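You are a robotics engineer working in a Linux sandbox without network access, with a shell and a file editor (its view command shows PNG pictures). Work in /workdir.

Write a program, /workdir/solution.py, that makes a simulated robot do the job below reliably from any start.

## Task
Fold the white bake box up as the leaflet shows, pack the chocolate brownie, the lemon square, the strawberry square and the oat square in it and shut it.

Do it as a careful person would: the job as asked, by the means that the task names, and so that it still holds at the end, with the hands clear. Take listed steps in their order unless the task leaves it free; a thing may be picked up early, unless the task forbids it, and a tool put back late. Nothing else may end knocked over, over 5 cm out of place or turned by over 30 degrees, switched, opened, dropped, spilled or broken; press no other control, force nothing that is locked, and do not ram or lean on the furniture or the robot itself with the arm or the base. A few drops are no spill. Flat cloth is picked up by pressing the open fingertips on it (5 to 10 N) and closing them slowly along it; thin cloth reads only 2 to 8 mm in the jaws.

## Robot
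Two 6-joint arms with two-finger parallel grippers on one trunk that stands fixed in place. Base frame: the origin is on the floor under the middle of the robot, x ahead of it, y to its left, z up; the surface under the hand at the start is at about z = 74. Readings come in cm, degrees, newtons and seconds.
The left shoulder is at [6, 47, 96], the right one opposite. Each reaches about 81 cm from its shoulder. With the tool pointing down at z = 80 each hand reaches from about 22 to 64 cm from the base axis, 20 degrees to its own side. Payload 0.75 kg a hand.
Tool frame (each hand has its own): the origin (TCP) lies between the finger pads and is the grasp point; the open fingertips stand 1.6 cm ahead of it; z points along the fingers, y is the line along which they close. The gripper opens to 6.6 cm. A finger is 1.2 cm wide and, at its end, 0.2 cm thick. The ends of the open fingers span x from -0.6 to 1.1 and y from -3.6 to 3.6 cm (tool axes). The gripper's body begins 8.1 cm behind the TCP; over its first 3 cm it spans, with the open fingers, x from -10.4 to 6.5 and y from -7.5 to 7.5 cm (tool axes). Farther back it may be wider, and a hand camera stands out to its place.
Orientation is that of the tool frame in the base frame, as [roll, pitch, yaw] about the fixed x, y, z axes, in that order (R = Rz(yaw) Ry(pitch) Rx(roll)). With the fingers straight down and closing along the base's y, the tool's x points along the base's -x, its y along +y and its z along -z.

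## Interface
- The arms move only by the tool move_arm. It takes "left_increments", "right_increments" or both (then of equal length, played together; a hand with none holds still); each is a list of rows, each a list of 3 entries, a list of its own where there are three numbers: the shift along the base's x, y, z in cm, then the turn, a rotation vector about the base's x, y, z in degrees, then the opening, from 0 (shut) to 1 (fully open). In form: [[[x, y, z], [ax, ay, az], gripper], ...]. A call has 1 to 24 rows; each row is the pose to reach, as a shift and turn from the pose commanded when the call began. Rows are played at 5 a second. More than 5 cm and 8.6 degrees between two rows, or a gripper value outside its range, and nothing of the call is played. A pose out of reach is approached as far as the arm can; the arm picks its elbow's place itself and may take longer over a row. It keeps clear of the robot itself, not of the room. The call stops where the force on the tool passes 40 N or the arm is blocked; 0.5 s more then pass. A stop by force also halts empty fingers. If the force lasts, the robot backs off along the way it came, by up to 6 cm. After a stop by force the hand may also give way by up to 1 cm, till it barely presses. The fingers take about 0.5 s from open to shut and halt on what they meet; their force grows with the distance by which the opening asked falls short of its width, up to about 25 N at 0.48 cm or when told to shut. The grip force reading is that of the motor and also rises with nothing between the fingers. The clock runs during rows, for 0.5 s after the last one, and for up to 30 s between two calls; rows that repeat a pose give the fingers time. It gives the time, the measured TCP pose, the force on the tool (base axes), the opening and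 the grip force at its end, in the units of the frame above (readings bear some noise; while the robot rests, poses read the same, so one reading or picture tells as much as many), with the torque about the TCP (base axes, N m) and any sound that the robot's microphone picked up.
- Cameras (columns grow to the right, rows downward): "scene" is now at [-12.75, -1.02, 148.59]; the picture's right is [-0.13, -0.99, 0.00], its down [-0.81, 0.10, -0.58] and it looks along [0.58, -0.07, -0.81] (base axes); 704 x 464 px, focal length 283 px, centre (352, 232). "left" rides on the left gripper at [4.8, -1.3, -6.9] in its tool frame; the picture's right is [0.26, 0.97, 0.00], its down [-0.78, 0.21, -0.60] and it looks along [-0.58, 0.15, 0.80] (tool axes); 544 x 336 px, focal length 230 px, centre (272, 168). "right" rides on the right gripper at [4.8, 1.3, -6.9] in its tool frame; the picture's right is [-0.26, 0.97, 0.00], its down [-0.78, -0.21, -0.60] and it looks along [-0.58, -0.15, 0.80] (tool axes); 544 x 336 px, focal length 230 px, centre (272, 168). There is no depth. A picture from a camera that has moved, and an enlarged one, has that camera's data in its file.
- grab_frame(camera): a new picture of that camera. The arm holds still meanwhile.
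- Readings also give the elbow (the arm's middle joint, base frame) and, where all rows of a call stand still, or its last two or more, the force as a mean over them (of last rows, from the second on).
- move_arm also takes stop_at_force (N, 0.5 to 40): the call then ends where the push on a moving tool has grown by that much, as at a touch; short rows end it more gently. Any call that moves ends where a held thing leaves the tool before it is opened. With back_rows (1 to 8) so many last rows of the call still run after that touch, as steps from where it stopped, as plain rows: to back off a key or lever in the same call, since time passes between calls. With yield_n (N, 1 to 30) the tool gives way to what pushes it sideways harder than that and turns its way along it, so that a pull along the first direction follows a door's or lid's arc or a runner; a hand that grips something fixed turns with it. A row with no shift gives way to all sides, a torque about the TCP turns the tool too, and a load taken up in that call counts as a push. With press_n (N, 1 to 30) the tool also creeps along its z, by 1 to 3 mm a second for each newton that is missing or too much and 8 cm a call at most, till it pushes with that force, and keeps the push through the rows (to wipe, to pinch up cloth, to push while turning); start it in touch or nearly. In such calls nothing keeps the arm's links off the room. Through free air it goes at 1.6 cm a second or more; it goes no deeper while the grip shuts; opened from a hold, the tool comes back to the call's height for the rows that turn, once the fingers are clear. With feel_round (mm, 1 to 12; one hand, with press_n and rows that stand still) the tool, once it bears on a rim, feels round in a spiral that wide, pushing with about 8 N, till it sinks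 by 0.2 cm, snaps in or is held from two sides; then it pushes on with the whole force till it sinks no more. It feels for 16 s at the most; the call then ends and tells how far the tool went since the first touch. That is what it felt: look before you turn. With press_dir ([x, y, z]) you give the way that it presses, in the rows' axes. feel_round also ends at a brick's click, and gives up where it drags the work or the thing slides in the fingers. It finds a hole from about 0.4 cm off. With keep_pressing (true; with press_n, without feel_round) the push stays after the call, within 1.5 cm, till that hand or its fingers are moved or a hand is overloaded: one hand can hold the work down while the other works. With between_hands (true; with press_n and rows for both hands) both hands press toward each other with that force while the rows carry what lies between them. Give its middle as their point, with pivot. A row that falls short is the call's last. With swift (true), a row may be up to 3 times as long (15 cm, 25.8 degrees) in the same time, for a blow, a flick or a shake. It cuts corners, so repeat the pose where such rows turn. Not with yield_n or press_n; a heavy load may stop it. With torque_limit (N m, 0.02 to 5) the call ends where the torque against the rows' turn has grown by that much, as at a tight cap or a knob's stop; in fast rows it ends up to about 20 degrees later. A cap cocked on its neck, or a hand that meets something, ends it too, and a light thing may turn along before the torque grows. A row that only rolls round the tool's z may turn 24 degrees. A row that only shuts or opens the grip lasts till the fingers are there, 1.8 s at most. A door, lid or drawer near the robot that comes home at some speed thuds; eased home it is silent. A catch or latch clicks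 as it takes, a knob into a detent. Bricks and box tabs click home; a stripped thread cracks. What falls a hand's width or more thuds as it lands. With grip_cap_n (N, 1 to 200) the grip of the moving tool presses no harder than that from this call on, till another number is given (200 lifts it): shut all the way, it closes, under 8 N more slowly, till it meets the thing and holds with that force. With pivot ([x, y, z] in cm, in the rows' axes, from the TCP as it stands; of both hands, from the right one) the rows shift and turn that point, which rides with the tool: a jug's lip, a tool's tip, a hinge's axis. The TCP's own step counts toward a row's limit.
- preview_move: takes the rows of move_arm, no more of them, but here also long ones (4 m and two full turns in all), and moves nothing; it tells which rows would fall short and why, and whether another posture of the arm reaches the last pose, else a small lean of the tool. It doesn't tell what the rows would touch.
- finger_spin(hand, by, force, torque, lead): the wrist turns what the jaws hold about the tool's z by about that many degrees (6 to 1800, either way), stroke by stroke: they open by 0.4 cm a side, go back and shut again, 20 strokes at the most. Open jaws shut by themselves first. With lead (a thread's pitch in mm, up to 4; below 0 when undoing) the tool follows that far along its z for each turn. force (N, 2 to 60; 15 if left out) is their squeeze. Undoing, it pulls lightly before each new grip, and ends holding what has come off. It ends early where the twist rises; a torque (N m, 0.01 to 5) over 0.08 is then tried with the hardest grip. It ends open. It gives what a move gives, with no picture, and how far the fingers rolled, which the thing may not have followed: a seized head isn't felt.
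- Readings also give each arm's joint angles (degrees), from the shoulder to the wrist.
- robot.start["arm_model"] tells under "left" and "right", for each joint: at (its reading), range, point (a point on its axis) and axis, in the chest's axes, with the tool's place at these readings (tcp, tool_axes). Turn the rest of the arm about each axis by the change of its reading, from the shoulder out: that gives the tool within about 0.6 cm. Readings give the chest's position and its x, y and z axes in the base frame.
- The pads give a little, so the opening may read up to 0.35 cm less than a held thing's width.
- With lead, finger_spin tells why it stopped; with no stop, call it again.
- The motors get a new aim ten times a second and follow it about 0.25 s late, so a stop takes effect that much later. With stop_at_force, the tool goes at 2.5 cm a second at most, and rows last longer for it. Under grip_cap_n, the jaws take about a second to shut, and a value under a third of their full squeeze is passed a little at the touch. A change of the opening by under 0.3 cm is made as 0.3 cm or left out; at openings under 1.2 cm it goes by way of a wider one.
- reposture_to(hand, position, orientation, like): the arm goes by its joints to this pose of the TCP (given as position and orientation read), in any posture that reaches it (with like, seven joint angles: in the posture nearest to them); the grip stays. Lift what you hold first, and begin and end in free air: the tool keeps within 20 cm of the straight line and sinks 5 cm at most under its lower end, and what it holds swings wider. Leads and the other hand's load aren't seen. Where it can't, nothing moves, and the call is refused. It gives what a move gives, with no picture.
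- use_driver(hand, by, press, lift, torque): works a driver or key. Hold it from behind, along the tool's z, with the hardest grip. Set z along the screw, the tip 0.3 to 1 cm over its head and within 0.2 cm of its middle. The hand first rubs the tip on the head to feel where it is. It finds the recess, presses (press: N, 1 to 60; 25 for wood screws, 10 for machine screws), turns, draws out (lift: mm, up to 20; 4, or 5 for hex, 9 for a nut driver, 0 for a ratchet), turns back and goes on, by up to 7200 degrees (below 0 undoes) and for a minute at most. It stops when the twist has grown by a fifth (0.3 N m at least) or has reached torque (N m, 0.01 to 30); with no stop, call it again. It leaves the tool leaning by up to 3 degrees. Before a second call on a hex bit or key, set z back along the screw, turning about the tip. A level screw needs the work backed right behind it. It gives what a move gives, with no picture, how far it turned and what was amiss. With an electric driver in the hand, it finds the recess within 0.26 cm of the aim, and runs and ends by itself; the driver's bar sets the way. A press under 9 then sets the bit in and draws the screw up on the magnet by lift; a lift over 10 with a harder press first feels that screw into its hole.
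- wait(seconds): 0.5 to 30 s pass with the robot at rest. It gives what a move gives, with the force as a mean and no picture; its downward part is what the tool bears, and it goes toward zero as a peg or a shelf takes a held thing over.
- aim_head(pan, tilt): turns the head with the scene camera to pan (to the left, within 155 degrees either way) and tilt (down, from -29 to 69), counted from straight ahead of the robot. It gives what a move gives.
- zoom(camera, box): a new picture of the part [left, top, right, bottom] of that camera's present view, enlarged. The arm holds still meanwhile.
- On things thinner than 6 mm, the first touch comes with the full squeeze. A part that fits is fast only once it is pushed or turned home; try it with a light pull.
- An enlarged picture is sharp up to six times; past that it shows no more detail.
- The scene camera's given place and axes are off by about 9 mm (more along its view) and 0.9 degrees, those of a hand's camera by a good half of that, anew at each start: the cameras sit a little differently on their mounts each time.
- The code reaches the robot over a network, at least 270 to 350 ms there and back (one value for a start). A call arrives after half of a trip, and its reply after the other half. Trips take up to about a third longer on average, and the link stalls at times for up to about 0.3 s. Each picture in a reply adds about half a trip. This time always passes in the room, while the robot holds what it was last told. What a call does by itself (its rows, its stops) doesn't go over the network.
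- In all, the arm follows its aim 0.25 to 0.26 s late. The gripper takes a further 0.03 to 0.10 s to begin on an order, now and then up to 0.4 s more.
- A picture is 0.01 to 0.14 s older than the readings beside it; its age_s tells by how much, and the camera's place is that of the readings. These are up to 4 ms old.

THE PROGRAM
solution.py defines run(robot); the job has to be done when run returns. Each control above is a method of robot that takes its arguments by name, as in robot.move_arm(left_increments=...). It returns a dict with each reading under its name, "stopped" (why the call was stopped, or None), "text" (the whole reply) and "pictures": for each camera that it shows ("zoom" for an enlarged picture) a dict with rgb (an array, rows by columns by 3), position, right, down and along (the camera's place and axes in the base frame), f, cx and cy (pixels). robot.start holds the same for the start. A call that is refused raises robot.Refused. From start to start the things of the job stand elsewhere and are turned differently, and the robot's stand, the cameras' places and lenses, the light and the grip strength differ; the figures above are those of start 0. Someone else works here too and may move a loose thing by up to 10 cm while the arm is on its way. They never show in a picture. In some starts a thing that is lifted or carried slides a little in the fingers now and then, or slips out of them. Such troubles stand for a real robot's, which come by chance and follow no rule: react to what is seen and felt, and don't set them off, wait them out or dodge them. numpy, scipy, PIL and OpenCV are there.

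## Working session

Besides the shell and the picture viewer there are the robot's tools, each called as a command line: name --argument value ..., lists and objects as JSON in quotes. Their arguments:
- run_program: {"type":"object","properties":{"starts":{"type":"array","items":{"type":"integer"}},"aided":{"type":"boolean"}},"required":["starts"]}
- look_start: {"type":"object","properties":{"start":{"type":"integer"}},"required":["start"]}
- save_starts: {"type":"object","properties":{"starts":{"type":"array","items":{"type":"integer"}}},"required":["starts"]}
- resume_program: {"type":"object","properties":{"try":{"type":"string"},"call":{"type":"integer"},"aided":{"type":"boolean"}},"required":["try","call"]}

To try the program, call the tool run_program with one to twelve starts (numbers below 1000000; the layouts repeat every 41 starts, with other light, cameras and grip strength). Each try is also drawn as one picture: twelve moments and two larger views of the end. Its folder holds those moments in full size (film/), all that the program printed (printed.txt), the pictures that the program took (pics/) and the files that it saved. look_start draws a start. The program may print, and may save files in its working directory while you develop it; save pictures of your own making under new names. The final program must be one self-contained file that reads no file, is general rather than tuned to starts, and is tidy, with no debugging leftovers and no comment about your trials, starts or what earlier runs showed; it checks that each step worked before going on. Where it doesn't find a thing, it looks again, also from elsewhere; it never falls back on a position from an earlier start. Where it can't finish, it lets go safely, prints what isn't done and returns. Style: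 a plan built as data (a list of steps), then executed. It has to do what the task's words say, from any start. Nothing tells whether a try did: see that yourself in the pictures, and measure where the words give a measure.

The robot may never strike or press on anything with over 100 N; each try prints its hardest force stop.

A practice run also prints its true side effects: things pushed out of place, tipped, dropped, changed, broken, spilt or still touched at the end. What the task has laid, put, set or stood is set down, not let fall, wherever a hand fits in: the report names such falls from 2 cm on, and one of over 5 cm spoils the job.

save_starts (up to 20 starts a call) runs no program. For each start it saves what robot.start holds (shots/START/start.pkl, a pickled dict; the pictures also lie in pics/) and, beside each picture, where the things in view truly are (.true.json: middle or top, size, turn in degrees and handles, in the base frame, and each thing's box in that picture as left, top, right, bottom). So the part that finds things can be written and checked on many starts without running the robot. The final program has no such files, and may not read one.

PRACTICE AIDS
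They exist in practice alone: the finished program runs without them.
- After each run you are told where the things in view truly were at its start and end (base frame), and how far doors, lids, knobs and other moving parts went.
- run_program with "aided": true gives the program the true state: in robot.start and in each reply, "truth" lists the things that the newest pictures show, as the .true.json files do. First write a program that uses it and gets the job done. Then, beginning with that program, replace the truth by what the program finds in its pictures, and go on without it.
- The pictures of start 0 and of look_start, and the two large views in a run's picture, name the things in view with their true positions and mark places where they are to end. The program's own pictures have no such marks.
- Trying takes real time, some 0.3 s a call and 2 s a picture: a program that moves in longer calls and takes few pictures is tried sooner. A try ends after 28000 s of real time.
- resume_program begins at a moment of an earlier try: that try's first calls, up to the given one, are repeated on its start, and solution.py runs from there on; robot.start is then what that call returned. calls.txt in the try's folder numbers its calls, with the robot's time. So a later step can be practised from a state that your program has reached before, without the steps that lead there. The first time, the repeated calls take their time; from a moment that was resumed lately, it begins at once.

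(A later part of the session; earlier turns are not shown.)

run_program --starts '[0,3,1,14,8,18]' --aided true

```text
start 0: the program ran to its end; ended at 2593 s after 1097 calls; force stops 0; side effects: none; picture: runs/088_start0/film.png
truly, at the start (base frame, cm): white bake box middle [35.9, 17.7, 74.1], turned -17.0 degrees; chocolate brownie middle [55.3, -19.5, 76.2], turned 71.0 degrees; white bake box inside top [35.9, 17.9, 74.3], turned -17.0 degrees; lemon square middle [47.4, -17.2, 76.2], turned 64.0 degrees; strawberry square middle [40.1, -13.4, 76.2], turned 70.0 degrees; oat square middle [32.2, -11.1, 76.2], turned 66.0 degrees; slate board middle [43.8, -15.3, 74.6], turned 68.0 degrees; white bake box inner wall middle [30.9, 1.8, 74.1], turned to 0.0 degrees (shut 90.0, open 0.0); white bake box front wall middle [32.5, 7.1, 74.1], turned to -0.0 degrees (shut 90.0, open 0.0); white bake box wall top middle [31.7, 4.4, 74.1], turned to -0.0 degrees (shut 90.0, open 0.0); white bake box right front ear middle [42.6, 3.8, 74.1], turned to -0.0 degrees (shut 90.0, open 0.0); white bake box left front ear middle [22.4, 10.1, 74.1], turned to -0.0 degrees (shut 90.0, open 0.0); white bake box left side middle [25.7, 20.9, 74.1], turned to 0.0 degrees (shut 90.0, open 0.0); white bake box right side middle [46.0, 14.5, 74.1], turned to 0.0 degrees (shut 90.0, open 0.0); white bake box back wall middle [39.2, 28.3, 74.1], turned to -0.0 degrees (shut 90.0, open 0.0); white bake box left back ear middle [29.1, 31.4, 74.1], turned to 0.0 degrees (shut 90.0, open 0.0)
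truly, at the end (base frame, cm): white bake box middle [32.8, 6.2, 74.1], turned 2.0 degrees; chocolate brownie middle [29.7, 9.4, 75.3], turned 91.0 degrees; white bake box inside top [32.8, 6.3, 74.3], turned 2.0 degrees; lemon square middle [36.0, 3.2, 75.3], turned 92.0 degrees; strawberry square middle [29.6, 3.2, 75.3], turned -177.0 degrees; oat square middle [35.8, 10.1, 75.3], turned 92.0 degrees; cutlery cup middle [47.7, -78.0, 79.0], turned -90.0 degrees
truly, parts that move: white bake box inner wall turns from 90 (shut) to 0 (open) degrees: 0 at the start, -0.2 to 146.2 on the way, 95.7 at the end; white bake box front wall turns from 90 (shut) to 0 (open) degrees: -0 at the start, -2.2 to 91.9 on the way, 89.5 at the end; white bake box wall top turns from 90 (shut) to 0 (open) degrees: -0 at the start, -0.2 to 84.9 on the way, 83.4 at the end; white bake box right front ear turns from 90 (shut) to 0 (open) degrees: -0 at the start, -13.5 to 157.5 on the way, 89.6 at the end; white bake box left front ear turns from 90 (shut) to 0 (open) degrees: -0 at the start, -12 to 157.6 on the way, 89.6 at the end; white bake box left side turns from 90 (shut) to 0 (open) degrees: 0 at the start, 0 to 142 on the way, 88.9 at the end; white bake box right side turns from 90 (shut) to 0 (open) degrees: 0 at the start, 0 to 143.1 on the way, 89 at the end; white bake box back wall turns from 90 (shut) to 0 (open) degrees: -0 at the start, -1.5 to 90.6 on the way, 83.3 at the end
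find the flat box: the blank was moved or hardly seen
The box is folded, packed and shut.

start 3: the program ran to its end; ended at 2132 s after 832 calls; force stops 0; side effects: none; picture: runs/088_start3/film.png
truly, at the start (base frame, cm): white bake box middle [47.7, 26.5, 74.1], turned -16.0 degrees; chocolate brownie middle [39.0, -22.4, 76.2], turned -13.0 degrees; white bake box inside top [47.7, 26.6, 74.3], turned -16.0 degrees; lemon square middle [40.5, -14.3, 76.2], turned -20.0 degrees; strawberry square middle [43.6, -6.6, 76.2], turned -14.0 degrees; oat square middle [45.2, 1.4, 76.2], turned -18.0 degrees; slate board middle [42.1, -10.5, 74.6], turned -16.0 degrees; white bake box left front ear middle [34.4, 18.5, 74.1], turned to -0.0 degrees (shut 90.0, open 0.0); white bake box inner wall middle [43.1, 10.4, 74.1], turned to 0.0 degrees (shut 90.0, open 0.0); white bake box wall top middle [43.9, 13.1, 74.1], turned to -0.0 degrees (shut 90.0, open 0.0); white bake box front wall middle [44.7, 15.7, 74.1], turned to -0.0 degrees (shut 90.0, open 0.0); white bake box left side middle [37.5, 29.4, 74.1], turned to 0.0 degrees (shut 90.0, open 0.0); white bake box right front ear middle [54.8, 12.7, 74.1], turned to -0.0 degrees (shut 90.0, open 0.0); white bake box left back ear middle [40.5, 40.0, 74.1], turned to 0.0 degrees (shut 90.0, open 0.0); white bake box right side middle [57.9, 23.6, 74.1], turned to 0.0 degrees (shut 90.0, open 0.0); white bake box back wall middle [50.7, 37.2, 74.1], turned to -0.0 degrees (shut 90.0, open 0.0)
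truly, at the end (base frame, cm): white bake box middle [41.5, 19.2, 74.1], turned 2.0 degrees; chocolate brownie middle [39.0, -22.4, 76.2], turned -13.0 degrees; white bake box inside top [41.5, 19.4, 74.3], turned 2.0 degrees; lemon square middle [40.5, -14.3, 76.2], turned -20.0 degrees; strawberry square middle [43.6, -6.6, 76.2], turned -14.0 degrees; oat square middle [45.2, 1.4, 76.2], turned -18.0 degrees; white bake box lid flap middle [40.2, 51.0, 74.2], turned to 0.1 degrees (shut 90.0, open 0.0); white bake box left lid wing middle [31.0, 40.8, 74.2], turned to 0.0 degrees (shut 90.0, open 0.0); white bake box lid middle [40.6, 40.9, 74.1], turned to 0.0 degrees (shut 90.0, open 0.0); white bake box right lid wing middle [50.2, 41.6, 74.2], turned to 0.1 degrees (shut 90.0, open 0.0); white bake box left back ear middle [35.7, 27.2, 76.7], turned to 91.8 degrees (shut 90.0, open 0.0); cutlery cup middle [57.7, -68.0, 79.0], turned -90.0 degrees; white bake box back wall middle [41.0, 30.3, 74.1], turned to -0.0 degrees (shut 90.0, open 0.0)
truly, parts that move: white bake box left front ear turns from 90 (shut) to 0 (open) degrees: -0 at the start, -15.1 to 162 on the way, 89.6 at the end; white bake box inner wall turns from 90 (shut) to 0 (open) degrees: 0 at the start, -0.2 to 151 on the way, 100 at the end; white bake box wall top turns from 90 (shut) to 0 (open) degrees: -0 at the start, -10.7 to 80.5 on the way, 79.1 at the end; white bake box front wall turns from 90 (shut) to 0 (open) degrees: -0 at the start, -2.6 to 100.5 on the way, 89.5 at the end; white bake box left side turns from 90 (shut) to 0 (open) degrees: 0 at the start, 0 to 143.5 on the way, 88.8 at the end; white bake box right front ear turns from 90 (shut) to 0 (open) degrees: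 -0 at the start, -11.5 to 159.1 on the way, 89.6 at the end; white bake box left back ear turns from 90 (shut) to 0 (open) degrees: 0 at the start, -15.3 to 172 on the way, 91.8 at the end; white bake box right side turns from 90 (shut) to 0 (open) degrees: 0 at the start, 0 to 142 on the way, 88.8 at the end
turn the left lid wing in: the box does not slide to its place
turn the left lid wing in: the box does not slide to its place
turn the left lid wing in: the box does not slide to its place
Stopped at 'turn the left lid wing in': its tries are used up. Not done: turn the left lid wing in; turn the right lid wing in; turn the lid flap in; crease the lid; raise the back wall; pack the cakes; shut the lid; press the lid home.

start 1: the program ran to its end; ended at 404 s after 168 calls; force stops 0; side effects: none; picture: runs/088_start1/film.png
truly, at the start (base frame, cm): white bake box middle [36.7, 26.0, 74.1], turned -16.0 degrees; chocolate brownie middle [32.9, -25.0, 76.2], turned -16.0 degrees; white bake box inside top [36.7, 26.2, 74.3], turned -16.0 degrees; lemon square middle [34.9, -17.0, 76.2], turned -23.0 degrees; strawberry square middle [38.4, -9.6, 76.2], turned -17.0 degrees; oat square middle [40.3, -1.6, 76.2], turned -21.0 degrees; white bake box wall top middle [32.9, 12.6, 74.1], turned to -0.0 degrees (shut 90.0, open 0.0); white bake box front wall middle [33.7, 15.3, 74.1], turned to -0.0 degrees (shut 90.0, open 0.0); white bake box inner wall middle [32.2, 10.0, 74.1], turned to 0.0 degrees (shut 90.0, open 0.0); slate board middle [36.6, -13.3, 74.6], turned -19.0 degrees; white bake box left front ear middle [23.4, 18.1, 74.1], turned to -0.0 degrees (shut 90.0, open 0.0); white bake box right front ear middle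 [43.8, 12.3, 74.1], turned to -0.0 degrees (shut 90.0, open 0.0); white bake box left side middle [26.5, 28.9, 74.1], turned to 0.0 degrees (shut 90.0, open 0.0); white bake box right side middle [46.9, 23.2, 74.1], turned to 0.0 degrees (shut 90.0, open 0.0); white bake box back wall middle [39.7, 36.8, 74.1], turned to -0.0 degrees (shut 90.0, open 0.0); white bake box left back ear middle [29.5, 39.6, 74.1], turned to 0.0 degrees (shut 90.0, open 0.0)
truly, at the end (base frame, cm): white bake box middle [36.7, 26.0, 74.1], turned -16.0 degrees; chocolate brownie middle [32.9, -25.0, 76.2], turned -16.0 degrees; white bake box inside top [36.7, 26.2, 74.3], turned -16.0 degrees; lemon square middle [34.9, -17.0, 76.2], turned -23.0 degrees; strawberry square middle [38.4, -9.6, 76.2], turned -17.0 degrees; oat square middle [40.3, -1.6, 76.2], turned -21.0 degrees; white bake box left lid wing middle [33.4, 49.9, 74.1], turned to 0.0 degrees (shut 90.0, open 0.0); white bake box left back ear middle [29.5, 39.6, 74.1], turned to 0.0 degrees (shut 90.0, open 0.0); cutlery cup middle [42.7, -73.0, 79.0], turned -90.0 degrees; white bake box lid flap middle [45.3, 56.7, 74.1], turned to 0.0 degrees (shut 90.0, open 0.0); white bake box lid middle [42.6, 47.0, 74.1], turned to 0.0 degrees (shut 90.0, open 0.0); white bake box back wall middle [39.7, 36.8, 74.1], turned to -0.0 degrees (shut 90.0, open 0.0); white bake box left side middle [26.5, 28.9, 74.1], turned to 0.0 degrees (shut 90.0, open 0.0); white bake box right lid wing middle [51.9, 44.7, 74.1], turned to 0.0 degrees (shut 90.0, open 0.0)
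truly, parts that move: white bake box wall top turns from 90 (shut) to 0 (open) degrees: -0 at the start, -0 to -0 on the way, -0 at the end; white bake box front wall turns from 90 (shut) to 0 (open) degrees: -0 at the start, -0 to -0 on the way, -0 at the end; white bake box inner wall turns from 90 (shut) to 0 (open) degrees: 0 at the start, 0 to 0 on the way, 0 at the end; white bake box left front ear turns from 90 (shut) to 0 (open) degrees: -0 at the start, -0 to -0 on the way, -0 at the end; white bake box right front ear turns from 90 (shut) to 0 (open) degrees: -0 at the start, -0 to -0 on the way, -0 at the end; white bake box left side turns from 90 (shut) to 0 (open) degrees: 0 at the start, 0 to 0 on the way, 0 at the end; white bake box right side turns from 90 (shut) to 0 (open) degrees: 0 at the start, 0 to 0 on the way, 0 at the end; white bake box back wall turns from 90 (shut) to 0 (open) degrees: -0 at the start, -0 to -0 on the way, -0 at the end
find the flat box: a move ended early (out of reach)
find the flat box: a move ended early (out of reach)
find the flat box: a move ended early (out of reach)
find the flat box: the blank was moved or hardly seen
Stopped at 'find the flat box': its tries are used up. Not done: find the flat box; find the cakes; crease the right side; crease the left side; stand the right side up; stand the left side up; turn the left back ear in; turn the right back ear in; turn the left front ear in; turn the right front ear in; crease the inner wall; raise the front wall; square the right side; square the left side; roll the inner wall into its slots; turn the left lid wing in; turn the right lid wing in; turn the lid flap in; crease the lid; raise the back wall; pack the cakes; shut the lid; press the lid home.

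start 14: the program ran to its end; ended at 606 s after 244 calls; force stops 0; side effects: none; picture: runs/088_start14/film.png
truly, at the start (base frame, cm): white bake box middle [45.2, 21.5, 74.1], turned -3.0 degrees; chocolate brownie middle [48.9, -17.6, 76.2], turned 53.0 degrees; white bake box inside top [45.2, 21.7, 74.3], turned -3.0 degrees; lemon square middle [42.1, -12.9, 76.2], turned 46.0 degrees; strawberry square middle [36.3, -7.1, 76.2], turned 52.0 degrees; oat square middle [29.5, -2.4, 76.2], turned 48.0 degrees; slate board middle [39.2, -10.0, 74.6], turned 50.0 degrees; white bake box left front ear middle [34.0, 10.9, 74.1], turned to -0.0 degrees (shut 90.0, open 0.0); white bake box left side middle [34.6, 22.1, 74.1], turned to 0.0 degrees (shut 90.0, open 0.0); white bake box inner wall middle [44.3, 4.9, 74.1], turned to 0.0 degrees (shut 90.0, open 0.0); white bake box front wall middle [44.6, 10.4, 74.1], turned to -0.0 degrees (shut 90.0, open 0.0); white bake box wall top middle [44.4, 7.6, 74.1], turned to -0.0 degrees (shut 90.0, open 0.0); white bake box left back ear middle [35.2, 33.1, 74.1], turned to 0.0 degrees (shut 90.0, open 0.0); white bake box right front ear middle [55.2, 9.7, 74.1], turned to -0.0 degrees (shut 90.0, open 0.0); white bake box back wall middle [45.8, 32.6, 74.1], turned to -0.0 degrees (shut 90.0, open 0.0); white bake box right side middle [55.8, 21.0, 74.1], turned to 0.0 degrees (shut 90.0, open 0.0)
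truly, at the end (base frame, cm): white bake box middle [45.2, 21.5, 74.1], turned -3.0 degrees; chocolate brownie middle [48.9, -17.6, 76.2], turned 53.0 degrees; white bake box inside top [45.2, 21.7, 74.3], turned -3.0 degrees; lemon square middle [42.1, -12.9, 76.2], turned 46.0 degrees; strawberry square middle [36.3, -7.1, 76.2], turned 52.0 degrees; oat square middle [29.5, -2.4, 76.2], turned 48.0 degrees; cutlery cup middle [42.7, -63.0, 79.0], turned -90.0 degrees; white bake box left lid wing middle [36.8, 44.1, 74.1], turned to 0.0 degrees (shut 90.0, open 0.0); white bake box lid flap middle [46.9, 53.4, 74.1], turned to 0.0 degrees (shut 90.0, open 0.0); white bake box lid middle [46.3, 43.2, 74.1], turned to 0.0 degrees (shut 90.0, open 0.0); white bake box left back ear middle [35.2, 33.1, 74.1], turned to 0.0 degrees (shut 90.0, open 0.0); white bake box back wall middle [45.8, 32.6, 74.1], turned to -0.0 degrees (shut 90.0, open 0.0)
truly, parts that move: white bake box left front ear turns from 90 (shut) to 0 (open) degrees: -0 at the start, -0 to -0 on the way, -0 at the end; white bake box left side turns from 90 (shut) to 0 (open) degrees: 0 at the start, 0 to 0 on the way, 0 at the end; white bake box inner wall turns from 90 (shut) to 0 (open) degrees: 0 at the start, 0 to 0 on the way, 0 at the end; white bake box front wall turns from 90 (shut) to 0 (open) degrees: -0 at the start, -0 to -0 on the way, -0 at the end; white bake box wall top turns from 90 (shut) to 0 (open) degrees: -0 at the start, -0 to -0 on the way, -0 at the end; white bake box left back ear turns from 90 (shut) to 0 (open) degrees: 0 at the start, 0 to 0 on the way, 0 at the end; white bake box right front ear turns from 90 (shut) to 0 (open) degrees: -0 at the start, -0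 to -0 on the way, -0 at the end; white bake box back wall turns from 90 (shut) to 0 (open) degrees: -0 at the start, -0 to -0 on the way, -0 at the end
find the flat box: a move ended early (out of reach)
find the flat box: a move ended early (out of reach)
find the flat box: a move ended early (out of reach)
find the flat box: a move ended early (out of reach)
Stopped at 'find the flat box': its tries are used up. Not done: find the flat box; find the cakes; crease the right side; crease the left side; stand the right side up; stand the left side up; turn the left back ear in; turn the right back ear in; turn the left front ear in; turn the right front ear in; crease the inner wall; raise the front wall; square the right side; square the left side; roll the inner wall into its slots; turn the left lid wing in; turn the right lid wing in; turn the lid flap in; crease the lid; raise the back wall; pack the cakes; shut the lid; press the lid home.

start 8: the program ran to its end; ended at 666 s after 256 calls; force stops 0; side effects: none; picture: runs/088_start8/film.png
truly, at the start (base frame, cm): white bake box middle [40.4, 20.9, 74.1], turned -14.0 degrees; chocolate brownie middle [62.3, -30.2, 76.2], turned 37.0 degrees; white bake box inside top [40.4, 21.1, 74.3], turned -14.0 degrees; lemon square middle [57.0, -23.9, 76.2], turned 30.0 degrees; strawberry square middle [53.0, -16.6, 76.2], turned 36.0 degrees; oat square middle [47.8, -10.3, 76.2], turned 32.0 degrees; white bake box front wall middle [37.8, 10.1, 74.1], turned to -0.0 degrees (shut 90.0, open 0.0); white bake box wall top middle [37.1, 7.4, 74.1], turned to -0.0 degrees (shut 90.0, open 0.0); white bake box left front ear middle [27.4, 12.5, 74.1], turned to -0.0 degrees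 (shut 90.0, open 0.0); white bake box inner wall middle [36.5, 4.7, 74.1], turned to 0.0 degrees (shut 90.0, open 0.0); white bake box left side middle [30.1, 23.4, 74.1], turned to 0.0 degrees (shut 90.0, open 0.0); white bake box right front ear middle [48.1, 7.5, 74.1], turned to -0.0 degrees (shut 90.0, open 0.0); slate board middle [55.0, -20.2, 74.6], turned 34.0 degrees; white bake box right side middle [50.7, 18.4, 74.1], turned to 0.0 degrees (shut 90.0, open 0.0); white bake box back wall middle [43.0, 31.7, 74.1], turned to -0.0 degrees (shut 90.0, open 0.0); white bake box left back ear middle [32.7, 34.2, 74.1], turned to 0.0 degrees (shut 90.0, open 0.0)
truly, at the end (base frame, cm): white bake box middle [40.4, 20.9, 74.1], turned -14.0 degrees; chocolate brownie middle [62.3, -30.2, 76.2], turned 37.0 degrees; white bake box inside top [40.4, 21.1, 74.3], turned -14.0 degrees; lemon square middle [57.0, -23.9, 76.2], turned 30.0 degrees; strawberry square middle [53.0, -16.6, 76.2], turned 36.0 degrees; oat square middle [47.8, -10.3, 76.2], turned 32.0 degrees; white bake box left lid wing middle [36.3, 44.6, 74.1], turned to 0.0 degrees (shut 90.0, open 0.0); white bake box lid flap middle [47.9, 51.9, 74.1], turned to 0.0 degrees (shut 90.0, open 0.0); white bake box left back ear middle [32.7, 34.2, 74.1], turned to 0.0 degrees (shut 90.0, open 0.0); white bake box lid middle [45.5, 42.0, 74.1], turned to 0.0 degrees (shut 90.0, open 0.0); cutlery cup middle [47.7, -78.0, 79.0], turned -90.0 degrees; white bake box back wall middle [43.0, 31.7, 74.1], turned to -0.0 degrees (shut 90.0, open 0.0); white bake box left side middle [30.1, 23.4, 74.1], turned to 0.0 degrees (shut 90.0, open 0.0)
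truly, parts that move: white bake box front wall turns from 90 (shut) to 0 (open) degrees: -0 at the start, -0 to -0 on the way, -0 at the end; white bake box wall top turns from 90 (shut) to 0 (open) degrees: -0 at the start, -0 to -0 on the way, -0 at the end; white bake box left front ear turns from 90 (shut) to 0 (open) degrees: -0 at the start, -0 to -0 on the way, -0 at the end; white bake box inner wall turns from 90 (shut) to 0 (open) degrees: 0 at the start, 0 to 0 on the way, 0 at the end; white bake box left side turns from 90 (shut) to 0 (open) degrees: 0 at the start, 0 to 0 on the way, 0 at the end; white bake box right front ear turns from 90 (shut) to 0 (open) degrees: -0 at the start, -0 to -0 on the way, -0 at the end; white bake box right side turns from 90 (shut) to 0 (open) degrees: 0 at the start, 0 to 0 on the way, 0 at the end; white bake box back wall turns from 90 (shut) to 0 (open) degrees: -0 at the start, -0 to -0 on the way, -0 at the end
find the flat box: a move ended early (out of reach)
find the flat box: a move ended early (out of reach)
find the flat box: a move ended early (out of reach)
find the flat box: a move ended early (out of reach)
Stopped at 'find the flat box': its tries are used up. Not done: find the flat box; find the cakes; crease the right side; crease the left side; stand the right side up; stand the left side up; turn the left back ear in; turn the right back ear in; turn the left front ear in; turn the right front ear in; crease the inner wall; raise the front wall; square the right side; square the left side; roll the inner wall into its slots; turn the left lid wing in; turn the right lid wing in; turn the lid flap in; crease the lid; raise the back wall; pack the cakes; shut the lid; press the lid home.

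start 18: the program ran to its end; ended at 2523 s after 1040 calls; force stops 1, the hardest at 47 N; side effects: none; picture: runs/088_start18/film.png
truly, at the start (base frame, cm): white bake box middle [48.1, 26.4, 74.1], turned -2.0 degrees; chocolate brownie middle [41.1, -5.1, 76.2], turned -179.0 degrees; white bake box inside top [48.1, 26.6, 74.3], turned -2.0 degrees; lemon square middle [41.5, -13.3, 76.2], turned 174.0 degrees; strawberry square middle [40.4, -21.4, 76.2], turned 180.0 degrees; oat square middle [40.9, -29.7, 76.2], turned 176.0 degrees; slate board middle [41.0, -17.4, 74.6], turned 178.0 degrees; white bake box left front ear middle [37.1, 15.6, 74.1], turned to -0.0 degrees (shut 90.0, open 0.0); white bake box left side middle [37.5, 26.8, 74.1], turned to 0.0 degrees (shut 90.0, open 0.0); white bake box front wall middle [47.7, 15.3, 74.1], turned to -0.0 degrees (shut 90.0, open 0.0); white bake box wall top middle [47.5, 12.5, 74.1], turned to -0.0 degrees (shut 90.0, open 0.0); white bake box inner wall middle [47.4, 9.7, 74.1], turned to 0.0 degrees (shut 90.0, open 0.0); white bake box left back ear middle [38.0, 37.9, 74.1], turned to 0.0 degrees (shut 90.0, open 0.0); white bake box back wall middle [48.6, 37.5, 74.1], turned to -0.0 degrees (shut 90.0, open 0.0); white bake box right front ear middle [58.3, 14.7, 74.1], turned to -0.0 degrees (shut 90.0, open 0.0); white bake box right side middle [58.7, 25.9, 74.1], turned to 0.0 degrees (shut 90.0, open 0.0)
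truly, at the end (base frame, cm): white bake box middle [32.1, 9.4, 74.1], turned 3.0 degrees; chocolate brownie middle [35.4, 12.9, 75.3], turned -87.0 degrees; lemon square middle [29.1, 12.7, 75.3], turned 2.0 degrees; strawberry square middle [35.5, 6.4, 75.3], turned -88.0 degrees; oat square middle [29.4, 6.1, 75.3], turned 2.0 degrees; cutlery cup middle [47.7, -73.0, 79.0], turned -90.0 degrees
truly, parts that move: white bake box left front ear turns from 90 (shut) to 0 (open) degrees: -0 at the start, -15.2 to 160.3 on the way, 89.6 at the end; white bake box left side turns from 90 (shut) to 0 (open) degrees: 0 at the start, 0 to 143.5 on the way, 88.8 at the end; white bake box front wall turns from 90 (shut) to 0 (open) degrees: -0 at the start, -2.4 to 90.6 on the way, 89.5 at the end; white bake box wall top turns from 90 (shut) to 0 (open) degrees: -0 at the start, -0.2 to 81.8 on the way, 79.9 at the end; white bake box inner wall turns from 90 (shut) to 0 (open) degrees: 0 at the start, 0 to 148.3 on the way, 99.1 at the end; white bake box left back ear turns from 90 (shut) to 0 (open) degrees: 0 at the start, -15.5 to 172 on the way, 89.5 at the end; white bake box back wall turns from 90 (shut) to 0 (open) degrees: -0 at the start, -1.6 to 90.5 on the way, 87.4 at the end; white bake box right front ear turns from 90 (shut) to 0 (open) degrees: -0 at the start, -13 to 160 on the way, 89.6 at the end
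The box is folded, packed and shut.
```

```bash
cd /workdir; for s in 1 14 8; do echo "--- $s"; head -12 runs/088_start$s/log.txt | cut -c1-200; done; echo; head -c 1500 runs/088_start8/detail.txt; grep -n "as far as" -r runs/088_start8/calls.txt | head -3
```

```text
--- 1
== 0 find the flat box call 0 t0
  9 see 0.99 at 36.2,25.6,-16 box 0.5,0.4,0.1
  !! 34 left hand out of reach, approached as far as the arm can: row 4 (row 4: joint 5 at its end (1 is at the should
PRINT find the flat box: a move ended early (out of reach)
  !! 35 left hand out of reach, approached as far as the arm can: row 1 (row 1: joint 5 at its end (1 is at the should
  40 see 0.98  box 0.2,0.3,0.1
  43 see 0.99  box 0.5,0.4,0.1
  !! 68 left hand out of reach, approached as far as the arm can: row 4 (row 4: joint 5 at its end (1 is at the should
PRINT find the flat box: a move ended early (out of reach)
  !! 69 left hand out of reach, approached as far as the arm can: row 1 (row 1: joint 5 at its end (1 is at the should
  74 see 0.98  box 0.2,0.3,0.1
  77 see 0.99  box 0.5,0.4,0.1
--- 14
== 0 find the flat box call 0 t0
  9 see 0.97 at 42.8,20.6,-3 box 2.4,0.9,0.4
  !! 58 right hand out of reach, approached as far as the arm can: row 4 (row 4: joint 6 at its end (1 is at the shoul
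PRINT find the flat box: a move ended early (out of reach)
  !! 59 right hand out of reach, approached as far as the arm can: row 3 (row 3: joint 6 at its end (1 is at the shoul
  64 see 0.97 at 45.7,21.1,-4 box -0.5,0.4,0.5
  67 see 0.97 at 42.8,20.6,-3 box 2.4,0.9,0.3
  !! 118 right hand out of reach, approached as far as the arm can: row 4 (row 4: joint 6 at its end (1 is at the shoul
PRINT find the flat box: a move ended early (out of reach)
  !! 119 right hand out of reach, approached as far as the arm can: row 3 (row 3: joint 6 at its end (1 is at the shoul
  124 see 0.97 at 45.7,21.0,-4 box -0.5,0.5,0.5
  127 see 0.97 at 42.8,20.6,-3 box 2.4,0.9,0.3
--- 8
== 0 find the flat box call 0 t0
  9 see 0.97 at 41.3,20.7,-14 box -0.9,0.2,-0.1
  !! 61 right hand out of reach, approached as far as the arm can: row 5 (row 5: joint 6 at its end (1 is at the shoul
PRINT find the flat box: a move ended early (out of reach)
  !! 62 right hand out of reach, approached as far as the arm can: row 3 (row 3: joint 6 at its end (1 is at the shoul
  67 see 0.97 at 39.9,20.9,-14 box 0.5,0.0,-0.3
  70 see 0.97 at 41.3,20.7,-14 box -0.9,0.2,-0.1
  !! 124 right hand out of reach, approached as far as the arm can: row 4 (row 4: joint 6 at its end (1 is at the shoul
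PRINT find the flat box: a move ended early (out of reach)
  !! 125 right hand out of reach, approached as far as the arm can: row 3 (row 3: joint 6 at its end (1 is at the shoul
  130 see 0.97 at 39.9,20.9,-14 box 0.5,-0.0,-0.3
  133 see 0.97 at 41.3,20.7,-14 box -0.9,0.2,-0.1

# == 0 find the flat box call 0 t0
1 travel L 33.4,11.0,29.0 e -0.0,0.0,0.0 w6.61 g0 F0,0,-2 box 40.4,20.9,-14.0 
3 travel L 24.1,57.9,27.2 e 0.1,-0.2,0.2 w6.61 g0 F3,0,1 box 40.4,20.9,-14.0 
4 travel R 39.8,-28.8,30.1 e -0.0,0.0,0.0 w6.61 g0 F-1,0,-2 box 40.4,20.9,-14.0 
6 travel R 23.9,-58.1,27.1 e -0.1,-0.0,0.1 w6.61 g0 F2,-2,2 box 40.4,20.9,-14.0 
#   9 see 0.97 at 41.3,20.7,-14 box -0.9,0.2,-0.1
12 travel L -8.8,-9.4,13.9 e 0.1,0.0,0.3 w6.61 g0 F-2,2,1 box -0.9,0.2,-0.1 
see left True
14 travel L -10.0,-22.2,9.8 e -0.1,0.2,-0.3 w6.61 g0 F2,-2,2 box -0.4,-0.2,-0.5 
see left True
17 travel L -1.6,23.1,15.7 e -0.0,0.1,-0.0 w6.61 g0 F5,2,-0 box -0.3,-0.3,-0.5 
see left True
19 travel L -12.1,2.3,9.4 e -0.1,-0.2,0.2 w6.61 g0 F-1,0,2 box 0.2,-0.3,-0.9 
see left True
21 travel L -2.5,-6.7,16.2 e -0.1,0.1,-0.2 w6.61 g0 F-6,5,-1 box 0.2,-0.4,-0.9 
see left True
23 travel L -4.1,-10.2,9.7 e 0.0,0.0,-0.2 w6.61 g0 F-0,0,2 box 0.2,-0.4,-0.9 
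see left True
25 travel L -11.2,21.4,12.1 e 0.0,0.0,0.1 w6.61 g0 F4,-1,-1 box 0.3,-0.4,-0.9 
see left True
28 travel L -0.3,28.5,12.4 e 0.0,0.1,-0.0 w6.61 g0 F-4,-3,0 box 0.2,-0.4,-0.9 
see left True
30 travel L -8.2,-21.9,11.2 e -0.0,0.1,-0.5 w6.61 g0 F-5,7,-1 box 0.2,-0.4,-0.9 
see left True
32 travel L -8.1,7.4,14.7 e 0.0,0.1,-0.1 w6.61 g0 F3,-1,-1 box 0.2,-0.4,-0.9 
see left True
35 travel L -23.9,32.0,27.1 e 0.1,-0.1,0.1 w6.61 g0 F2,2,-0 box 0.2,-0.4,-0.9 
39 travel R -1.0,-25.9,12.1 e -0.0,0.2,0.0 w6.61 g0 F-1,-4,0 box 0.2,-0.4,-0.9 
see ri
```

```bash
cd /workdir && cat runs/088_start0/log.txt | cut -c1-170
```

```text
== 0 find the flat box call 0 t0
  9 see 0.97 at 34.9,17.3,-17 box 1.0,0.4,-0.1
PRINT find the flat box: the blank was moved or hardly seen
  63 see 0.97 at 35.5,17.6,-18 box 0.4,0.1,0.5
  66 see 0.97 at 34.9,17.3,-17 box 1.0,0.4,-0.1
  120 see 0.97 at 35.5,17.6,-17 box 0.4,0.1,0.5
== 1 find the cakes call 120 t241
  cakes cho 54.9,-19.6,72 f0.53 (0.4,0.1) lem 46.9,-17.2,64 f0.86 (0.5,0.0) str 39.5,-13.4,72 f0.71 (0.6,0.0) oat 31.7,-11.2,66 f0.88 (0.5,0.1) slate [ 42.5 -15.   68. ] 
  127 see 0.97  box 0.4,0.1,0.5
== 2 crease the right side call 127 t249
  134 see 0.96 at 38.5,24.5,-3 box 0.3,0.1,-0.3
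  149 see 0.97  box 0.3,0.1,0.1 rs=9
  164 see 0.96 at 37.3,24.5,-3 box 0.3,0.1,0.5 rs=30(27?) rfe=-2(0?) rbe=-3(0)
  180 see 0.95 at 35.4,24.7,-1 box 0.3,0.1,0.2 rs=39 rbe=-0
== 3 crease the left side call 180 t389
  187 see 0.95 at 37.6,24.8,-2 box 0.4,0.2,0.4
  201 see 0.95 at 38.4,24.7,-2 box 0.3,0.1,0.1
  216 see 0.93 at 39.4,24.7,-1 box 0.4,0.1,0.4 ls=19
  232 see 0.91  box 0.3,0.1,0.4 ls=35
== 4 stand the right side up call 232 t518
  249 see 0.87  box 0.3,0.1,-0.1 rs=78 rfe=0
  259 see 0.88  box 0.3,0.1,-0.1 rs=83 rbe=-2
== 5 stand the left side up call 259 t611
  269 see 0.95  box 0.3,0.1,-0.0 ls=81 lfe=-2
  279 see 0.95  box 0.4,0.1,0.1 ls=84
== 6 turn the left back ear in call 279 t694
  287 see 0.95  box 0.4,0.1,0.1 lbe=45
  294 see 0.94  box 0.4,0.1,0.1 ls=79 lbe=92
== 7 turn the right back ear in call 294 t759
  301 see 0.97  box 0.4,0.1,0.0 rbe=47
  308 see 0.96  box 0.4,0.1,0.1 rs=79 rbe=93
== 8 turn the left front ear in call 308 t821
  318 see 0.96  box 0.3,0.2,0.1 ls=84 lfe=45
  327 see 0.96  box 0.3,0.2,0.1 ls=80 lfe=86
== 9 turn the right front ear in call 327 t887
  336 see 0.98  box 0.3,0.2,0.1 rs=83 rfe=45
  345 see 0.96  box 0.3,0.1,0.1 rs=78 rfe=85
== 10 crease the inner wall call 345 t953
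  362 see 0.97 at 39.6,25.7,-1 box 0.3,0.1,0.2
  375 see 0.97 at 39.5,27.0,-1 box 0.3,0.1,0.5
  382 see 0.97 at 38.8,25.0,0 box 0.3,0.1,-0.1
  395 see 0.97 at 38.8,26.3,-0 box 0.3,0.1,0.2
  402 see 0.97 at 38.6,25.1,0 box 0.3,0.1,-0.0
  417 see 0.97 at 38.6,26.6,-1 box 0.3,0.1,-0.1 iw=15
  430 see 0.97 at 38.4,28.1,-1 box 0.3,0.1,0.4 iw=26
  437 see 0.96 at 38.3,25.2,-1 box 0.3,0.0,0.4
  455 see 0.97 at 38.1,25.9,-2 box 0.3,0.1,-0.2 iw=38
  469 see 0.98  box 0.3,0.1,-0.2 iw=50
  485 see 0.95  box 0.2,0.0,-0.1 iw=84
== 11 raise the front wall call 485 t1287
  498 see 0.97 at 37.7,27.2,-2 box 0.3,0.1,0.2 fw=14
  511 see 0.97 at 37.5,28.1,-3 box 0.3,0.1,0.0 fw=25
  518 see 0.97 at 37.9,25.5,-2 box 0.3,0.1,0.2
  532 see 0.97 at 37.8,26.7,-3 box 0.3,0.1,-0.4 fw=31
  547 see 0.97  box 0.3,0.1,-0.1 fw=47 iw=86(82?)
== 12 square the right side call 547 t1443
  559 see 0.97  box 0.3,0.1,0.4 rs=83
== 13 square the left side call 559 t1463
  570 see 0.98  box 0.3,0.1,0.3 ls=84
== 14 roll the inner wall into its slots call 570 t1486
  578 see 0.98 at 34.6,16.3,4 box 0.3,0.1,0.3
  587 see 0.98 at 34.0,14.7,6 box 0.3,0.1,0.1
  !! 622 heard: click, click
  631 see 0.97  box 0.3,0.1,0.4 fw=89 wt=83 iw=97 ls=89 rs=89
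== 15 turn the left lid wing in call 631 t1637
  639 see 0.92 at 39.0,14.9,1 box 0.3,0.1,-0.2
  653 see 0.91  box 0.3,0.1,0.5
  669 see 0.92 at 39.7,14.6,-1 box 0.3,0.1,0.5 llw=12
  685 see 0.92  box 0.4,0.1,0.5 llw=37
  704 see 0.92 at 40.4,14.5,-2 box 0.3,0.1,0.6 llw=72
  722 see 0.92  box 0.3,0.1,0.4 llw=97
== 16 turn the right lid wing in call 722 t1842
  736 see 0.92  box 0.3,0.1,0.1
  750 see 0.92  box 0.3,0.0,-0.0
  765 see 0.91 at 40.2,14.3,-0 box 0.3,0.0,0.1 rlw=10
  780 see 0.93 at 39.2,14.0,3 box 0.3,0.0,0.6 rlw=28
  797 see 0.97 at 38.3,13.6,7 box 0.4,0.1,-0.1 rlw=35
  805 see 0.95 at 40.0,15.0,4 box 0.3,0.1,0.1
  825 see 0.96 at 39.4,14.9,6 box 0.3,0.1,0.4 rlw=63
  843 see 0.96  box 0.3,0.0,0.2 rlw=75
  860 see 0.96  box 0.3,0.1,0.1 rlw=95
== 17 turn the lid flap in call 860 t2139
  871 see 0.96  box 0.3,0.0,0.0 lf=3
  884 see 0.96 at 39.1,12.7,6 box 0.3,0.1,0.5 lf=19(21)
  892 see 0.96 at 40.1,14.7,4 box 0.4,0.1,0.5
  905 see 0.95  box 0.4,0.0,0.5 lf=54
== 18 crease the lid call 905 t2237
  914 see 0.98 at 33.1,7.4,5 box 0.4,0.0,-0.1
  923 see 0.98 at 32.0,7.1,4 box 0.3,0.1,0.2
  936 see 0.97  box 0.4,0.0,0.5 lid=41 rfe=87(91)
== 19 raise the back wall call 936 t2319
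  946 see 0.97  box 0.4,0.0,0.5 bw=13 lid=53 lfe=88(91) rfe=87(91)
  949 see 0.97  box 0.3,0.1,-0.4 bw=32 lid=48 lfe=88(91) rfe=87(91)
== 20 pack the cakes call 949 t2366
  975 see 0.97  box 0.3,0.2,-0.3
  cakes cho -3.3,3.1,4 f0.72 (0.7,0.1) lem 46.9,-17.3,64 f0.84 (0.5,0.1) str 39.5,-13.4,72 f0.72 (0.6,0.0) oat 31.7,-11.1,66 f0.88 (0.5,0.0) slate [ 43. -15.  68.] edge 1
  1006 see 0.97  box 0.3,0.0,0.5
  cakes cho -3.3,3.1,3 f0.79 (0.6,0.0) lem 2.9,-3.0,2 f0.77 (0.4,0.0) str 39.5,-13.4,72 f0.71 (0.6,0.0) oat 31.8,-11.1,66 f0.87 (0.4,0.0) slate [ 43. -15.  68.] edge 17.0
  1035 see 0.97  box 0.3,0.0,-0.2
  cakes cho -3.3,3.2,2 f0.73 (0.7,0.1) lem 2.9,-3.1,2 f0.77 (0.4,0.1) str -3.5,-2.8,4 f0.73 (0.4,0.1) oat 31.7,-11.1,66 f0.87 (0.5,0.0) slate [ 43.5 -15.5  68. ] edge 17.
  1070 see 0.96  box 0.3,0.0,-0.3
  cakes cho -3.3,3.3,3 f0.68 (0.7,0.1) lem 3.0,-3.1,2 f0.77 (0.4,0.0) str -3.4,-2.8,4 f0.76 (0.4,0.1) oat 3.3,3.7,2 f0.68 (0.2,0.0) slate [ 43. -15.  68.] edge 17.0
== 21 shut the lid call 1076 t2561
  1087 see 0.95  box 0.3,0.3,0.1 bw=87(90) lid=74(70)
  1097 see 0.78 at 32.5,6.0,2 box 0.3,0.2,-0.3 lid=93(65?) lf=85(42?)
== 22 press the lid home call 1097 t2631
PRINT The box is folded, packed and shut.
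end call 1097 t2631
```

```bash
cd /workdir && grep -n "^3[2-5] \|^ *3[2-5][ :]" runs/088_start1/calls.txt | cut -c1-250 | head; sed -n 20,34p runs/088_start1/detail.txt | cut -c1-200; echo; grep -n -B6 -A3 '!! 61' runs/088_start8/detail.txt | cut -c1-260; echo;  grep -n -B4 -A3 '!! 58' runs/088_start14/detail.txt | cut -c1-260; echo; grep '^see\|^# ' runs/088_start0/detail.txt | head -50 | tr '\n' ';' | cut -c1-1200; tail -8 runs/088_start1/log.txt | cut -c1-120
```

```text
32:32 80.3 s move_arm
33:33 80.7 s grab_frame
34:34 82.7 s move_arm
35:35 83.8 s move_arm
see left True
28 travel L -7.1,-12.1,15.0 e 0.0,-0.0,0.0 w6.60 g0 F3,-1,-1 box 0.2,0.3,0.1 
see left True
30 travel L -11.0,26.5,11.1 e 0.0,0.2,-0.0 w6.60 g0 F0,-0,2 box 0.2,0.3,0.1 
see left True
32 travel L -2.6,-25.2,11.4 e -0.3,0.4,-0.3 w6.60 g0 F-5,6,0 box 0.2,0.3,0.1 
see left True
#   !! 34 left hand out of reach, approached as far as the arm can: row 4 (row 4: joint 5 at its end (1 is at the should
34 travel L -3.3,-24.6,22.7 e 0.0,0.0,0.0 w6.60 g0 F-3,5,-1 box 0.2,0.3,0.1 
# PRINT find the flat box: a move ended early (out of reach)
#   !! 35 left hand out of reach, approached as far as the arm can: row 1 (row 1: joint 5 at its end (1 is at the should
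35 withdraw L -3.3,-24.6,23.2 e 0.0,0.0,0.0 w6.60 g0 F-3,4,-1 box 0.2,0.3,0.1 
36 travel L -3.3,-24.6,24.4 e -0.0,0.0,1.3 w6.60 g0 F6,-7,1 box 0.2,0.3,0.1 
39 travel L -21.0,27.6,27.2 e 0.0,0.0,0.1 w6.60 g0 F3,3,2 box 0.2,0.3,0.1 
#   40 see 0.98  box 0.2,0.3,0.1

42-54 travel R -5.3,-25.5,14.2 e 0.1,-0.0,-0.2 w6.61 g0 F1,4,-1 box 0.5,-0.1,-0.4 
43-see right True
44-56 travel R -3.8,-13.4,13.9 e 0.0,0.2,0.3 w6.61 g0 F-3,-9,-0 box 0.5,-0.0,-0.4 
45-see right True
46-59 travel R 4.0,-44.6,7.8 e -0.0,-0.1,0.2 w6.61 g0 F0,1,2 box 0.5,0.0,-0.3 
47-see right False
48:#   !! 61 right hand out of reach, approached as far as the arm can: row 5 (row 5: joint 6 at its end (1 is at the shoul
49-61 travel R 4.1,-44.5,19.7 e 0.0,0.0,0.0 w6.61 g0 F1,0,-3 box 0.5,0.0,-0.3 
50-# PRINT find the flat box: a move ended early (out of reach)
51-#   !! 62 right hand out of reach, approached as far as the arm can: row 3 (row 3: joint 6 at its end (1 is at the shoul

44-53 travel R -11.1,-25.2,16.8 e -0.0,-0.2,-0.1 w6.59 g0 F2,5,-1 box -0.5,0.4,0.5 
45-see right True
46-56 travel R -9.8,-45.0,7.7 e -0.1,0.1,0.1 w6.59 g0 F0,-0,2 box -0.5,0.4,0.5 
47-see right False
48:#   !! 58 right hand out of reach, approached as far as the arm can: row 4 (row 4: joint 6 at its end (1 is at the shoul
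49-58 travel R -9.7,-45.1,17.0 e 0.0,0.0,0.0 w6.59 g0 F1,1,-2 box -0.5,0.4,0.5 
50-# PRINT find the flat box: a move ended early (out of reach)
51-#   !! 59 right hand out of reach, approached as far as the arm can: row 3 (row 3: joint 6 at its end (1 is at the shoul

# == 0 find the flat box call 0 t0;#   9 see 0.97 at 34.9,17.3,-17 box 1.0,0.4,-0.1;see left True;see left True;see left True;see left True;see left True;see left True;see left True;see left True;see left True;see left True;see right True;see right False;see right True;see right True;see right False;see right False;see right True;see right True;see right False;see right False;# PRINT find the flat box: the blank was moved or hardly seen;#   63 see 0.97 at 35.5,17.6,-18 box 0.4,0.1,0.5;#   66 see 0.97 at 34.9,17.3,-17 box 1.0,0.4,-0.1;see left True;see left True;see left True;see left True;see left True;see left True;see left True;see left True;see left True;see left True;see right True;see right True;see right True;see right True;see right True;see right False;see right True;see right True;see right False;see right False;#   120 see 0.97 at 35.5,17.6,-17 box 0.4,0.1,0.5;# == 1 find the cakes call 120 t241;#   cakes cho 54.9,-19.6,72 f0.53 (0.4,0.1) lem 46.9,-17.2,64 f0.86 (0.5,0.0) str 39.5,-13.4,72 f0.71 (0.6,0.0) oat 31.7,-11.2,66 f0.88 (0.5,0.1) slate [ 42.5 -15.   68. ] edge 17.0;#   127 see 0.97  box 0.4,0.1,0.5;# == 2 crease the right side call 127 t249;
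PRINT find the flat box: a move ended early (out of reach)
  !! 103 left hand out of reach, approached as far as the arm can: row 1 (row 1: joint 5 at its end (1 is at the should
  108 see 0.98  box 0.2,0.3,0.1
  111 see 0.99  box 0.5,0.4,0.1
PRINT find the flat box: the blank was moved or hardly seen
  168 see 0.98  box 0.2,0.3,0.1
PRINT Stopped at 'find the flat box': its tries are used up. Not done: find the flat box; find the cakes; crease the rig
end call 168 t327
```

```bash
cd /workdir && cat runs/088_start18/log.txt | cut -c1-150
```

```text
== 0 find the flat box call 0 t0
  9 see 0.97 at 46.7,28.7,-1 box 1.4,-2.3,-0.8
  64 see 0.97 at 48.3,26.2,-3 box -0.2,0.2,0.5
== 1 find the cakes call 64 t136
  cakes cho 41.1,-5.1,0 f0.66 (0.0,-0.0) lem 41.7,-13.3,84 f0.89 (-0.2,0.0) str 40.4,-21.5,-1 f0.60 (0.0,0.1) oat 40.9,-29.7,86 f0.74 (-0.0,-0.0) slat
  71 see 0.97  box -0.2,0.2,0.5
== 2 crease the right side call 71 t144
  78 see 0.97 at 40.2,25.2,1 box -0.1,0.1,-0.4
  85 see 0.97 at 38.9,25.0,1 box -0.2,0.1,-0.3
  98 see 0.97  box -0.2,0.1,0.1 rs=4
  114 see 0.97 at 38.0,25.0,0 box -0.2,0.1,-0.0 rs=8
  129 see 0.96 at 37.0,25.0,1 box -0.1,0.2,0.5 rs=28(25?) rfe=-2 rbe=-2(0)
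  144 see 0.96 at 35.5,25.1,1 box -0.2,0.2,0.0 rs=36(33?)
== 3 crease the left side call 144 t336
  151 see 0.96 at 38.2,24.9,-0 box -0.2,0.2,0.5
  166 see 0.95 at 39.7,24.8,-0 box -0.2,0.2,0.1 ls=10
  182 see 0.93  box -0.2,0.1,0.1 ls=30
  199 see 0.77  box -0.2,0.2,-0.1 ls=39(55) lfe=2(0?)
== 4 stand the right side up call 199 t477
  214 see 0.70 at 39.9,24.8,1 box -0.2,0.1,0.0 ls=39(55) rs=76
  224 see 0.71  box -0.2,0.1,-0.0 ls=39(55) rs=82
== 5 stand the left side up call 224 t568
  234 see 0.94  box -0.2,0.1,0.1 ls=81 lfe=-1
  244 see 0.94  box -0.2,0.1,0.1 ls=85 lbe=-3
== 6 turn the left back ear in call 244 t654
  252 see 0.95  box -0.3,0.1,0.3 lbe=40
  259 see 0.94  box -0.2,0.1,0.2 ls=80 lbe=93
== 7 turn the right back ear in call 259 t722
  266 see 0.97  box -0.2,0.1,0.1 rbe=45
  273 see 0.97  box -0.3,0.1,0.4 rs=78 rbe=93
== 8 turn the left front ear in call 273 t784
  282 see 0.97  box -0.3,0.1,0.5 ls=85 lfe=46
  291 see 0.97  box -0.2,0.1,0.5 ls=81 lfe=88(86)
== 9 turn the right front ear in call 291 t853
  301 see 0.98  box -0.2,0.1,0.4 rs=83 rfe=45
  310 see 0.97  box -0.2,0.1,0.4 rs=77 rfe=88
== 10 crease the inner wall call 310 t922
  328 see 0.98 at 40.1,26.4,-0 box -0.2,0.1,0.2 iw=15
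  343 see 0.96 at 39.9,28.1,-0 box -0.2,0.2,0.3 iw=28
  350 see 0.96 at 39.0,25.1,1 box -0.2,0.1,0.1
  367 see 0.96  box -0.2,0.1,0.1 iw=42
  385 see 0.94  box -0.3,0.1,0.2 iw=81
  403 see 0.94  box -0.2,0.0,0.2 iw=86
== 11 raise the front wall call 403 t1151
  416 see 0.97 at 38.7,26.8,0 box -0.2,0.1,-0.5 fw=14(16?) iw=92(85?) rfe=84
  429 see 0.97 at 38.6,27.6,-0 box -0.3,0.1,0.0 fw=24(26?)
  436 see 0.97 at 38.2,25.2,-0 box -0.2,0.1,0.4
  449 see 0.96  box -0.2,0.1,-0.4 fw=42 iw=87(85?)
== 12 square the right side call 449 t1263
  459 see 0.96  box -0.2,0.1,0.0 rs=83
== 13 square the left side call 459 t1284
  470 see 0.96  box -0.2,0.1,0.0 ls=85
== 14 roll the inner wall into its slots call 470 t1307
  478 see 0.94 at 34.7,15.6,5 box -0.2,0.1,-0.1
  487 see 0.95 at 34.5,14.5,7 box -0.3,0.1,-0.3
  !! 519 heard: click, click
  528 see 0.91 at 34.7,14.4,6 box -0.3,0.1,0.1 fw=90 wt=83(80?) iw=97 ls=89 rs=88 rfe=88(90?)
== 15 turn the left lid wing in call 528 t1463
  536 see 0.92 at 39.6,15.0,2 box -0.2,0.1,0.4
  549 see 0.92 at 40.4,15.0,2 box -0.3,0.1,0.1
  562 see 0.92  box -0.2,0.1,0.4
  570 see 0.92 at 40.0,15.0,1 box -0.3,0.0,-0.4
  583 see 0.92  box -0.2,0.0,-0.2
  600 see 0.92 at 41.1,14.7,-1 box -0.2,0.1,-0.2 llw=18
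  618 see 0.92  box -0.3,0.1,-0.1 llw=39
  637 see 0.92 at 41.4,14.6,-2 box -0.2,0.1,-0.4 llw=77
  !! 649 stopped in row 8 (left hand): the force on the tool passed its limit at 47 N (the readings are from after the 
  656 see 0.92 at 42.4,14.2,-8 box -0.3,0.0,-0.4
  663 see 0.92 at 39.3,15.1,-3 box -0.2,0.1,0.2
  681 see 0.92  box -0.2,0.1,0.2 llw=97
== 16 turn the right lid wing in call 681 t1802
  695 see 0.92  box -0.3,0.1,-0.3
  712 see 0.92  box -0.2,0.1,0.3
  727 see 0.92 at 39.4,14.8,-1 box -0.2,0.1,0.3 rlw=7
  742 see 0.91 at 38.8,14.5,1 box -0.2,0.1,-0.3 rlw=26
  757 see 0.93 at 38.2,14.2,4 box -0.2,0.1,-0.2 rlw=35
  775 see 0.92  box -0.3,0.0,0.3 rlw=69
  790 see 0.92  box -0.3,0.1,0.1 rlw=94
== 17 turn the lid flap in call 790 t2061
  803 see 0.96 at 38.1,12.5,5 box -0.3,0.1,-0.4 lf=16
  811 see 0.91 at 40.0,14.8,2 box -0.3,0.0,0.6
  824 see 0.91  box -0.3,0.1,0.5 lf=38
  838 see 0.91  box -0.2,0.1,0.2 lf=56
== 18 crease the lid call 838 t2172
  847 see 0.97 at 33.2,10.2,5 box -0.2,0.1,0.4
  856 see 0.97 at 32.4,10.1,3 box -0.2,0.0,-0.3
  870 see 0.98  box -0.3,0.0,-0.2 wt=84(80) lid=41 lfe=87(91) rfe=87(91)
== 19 raise the back wall call 870 t2252
  880 see 0.98  box -0.3,0.0,-0.2 wt=84(80) bw=13 lid=53 lfe=87(91) rfe=87(91)
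  883 see 0.97  box -0.2,0.2,-0.1 wt=84(80) bw=33 lid=47 lf=54 lfe=88(91) rfe=87(91)
== 20 pack the cakes call 883 t2302
  913 see 0.97  box -0.2,0.1,-0.0
  cakes cho 3.2,3.4,4 f0.69 (-0.1,0.1) lem 41.7,-13.3,84 f0.89 (-0.2,0.0) str 40.4,-21.5,-1 f0.59 (0.0,0.1) oat 41.0,-29.7,85 f0.74 (-0.1,-0.0) slate 
  946 see 0.96  box -0.3,0.1,0.0
  cakes cho 3.5,3.4,4 f0.63 (-0.4,0.0) lem -2.9,3.5,2 f0.75 (-0.2,0.0) str 40.4,-21.5,-2 f0.59 (0.0,0.1) oat 41.0,-29.7,85 f0.75 (-0.1,-0.0) slate [ 4
  979 see 0.97  box -0.2,0.1,-0.2
  cakes cho 3.5,3.4,4 f0.64 (-0.3,0.0) lem -2.9,3.4,2 f0.76 (-0.2,0.1) str 3.1,-3.1,4 f0.58 (-0.2,0.0) oat 41.0,-29.7,85 f0.75 (-0.1,-0.0) slate [ 41.
  1012 see 0.96  box -0.2,0.1,-0.2
  cakes cho 3.4,3.4,4 f0.64 (-0.3,0.0) lem -2.9,3.4,2 f0.75 (-0.2,0.1) str 2.9,-3.1,2 f0.54 (0.1,0.0) oat -2.8,-3.1,2 f0.62 (-0.3,0.0) slate [ 41.  -1
== 21 shut the lid call 1018 t2521
  1030 see 0.97  box -0.2,0.1,0.0 wt=84(80) bw=88 lid=72
  1040 see 0.97  box -0.3,0.0,0.5 lid=93 lf=85(88?)
== 22 press the lid home call 1040 t2594
PRINT The box is folded, packed and shut.
end call 1040 t2594
```

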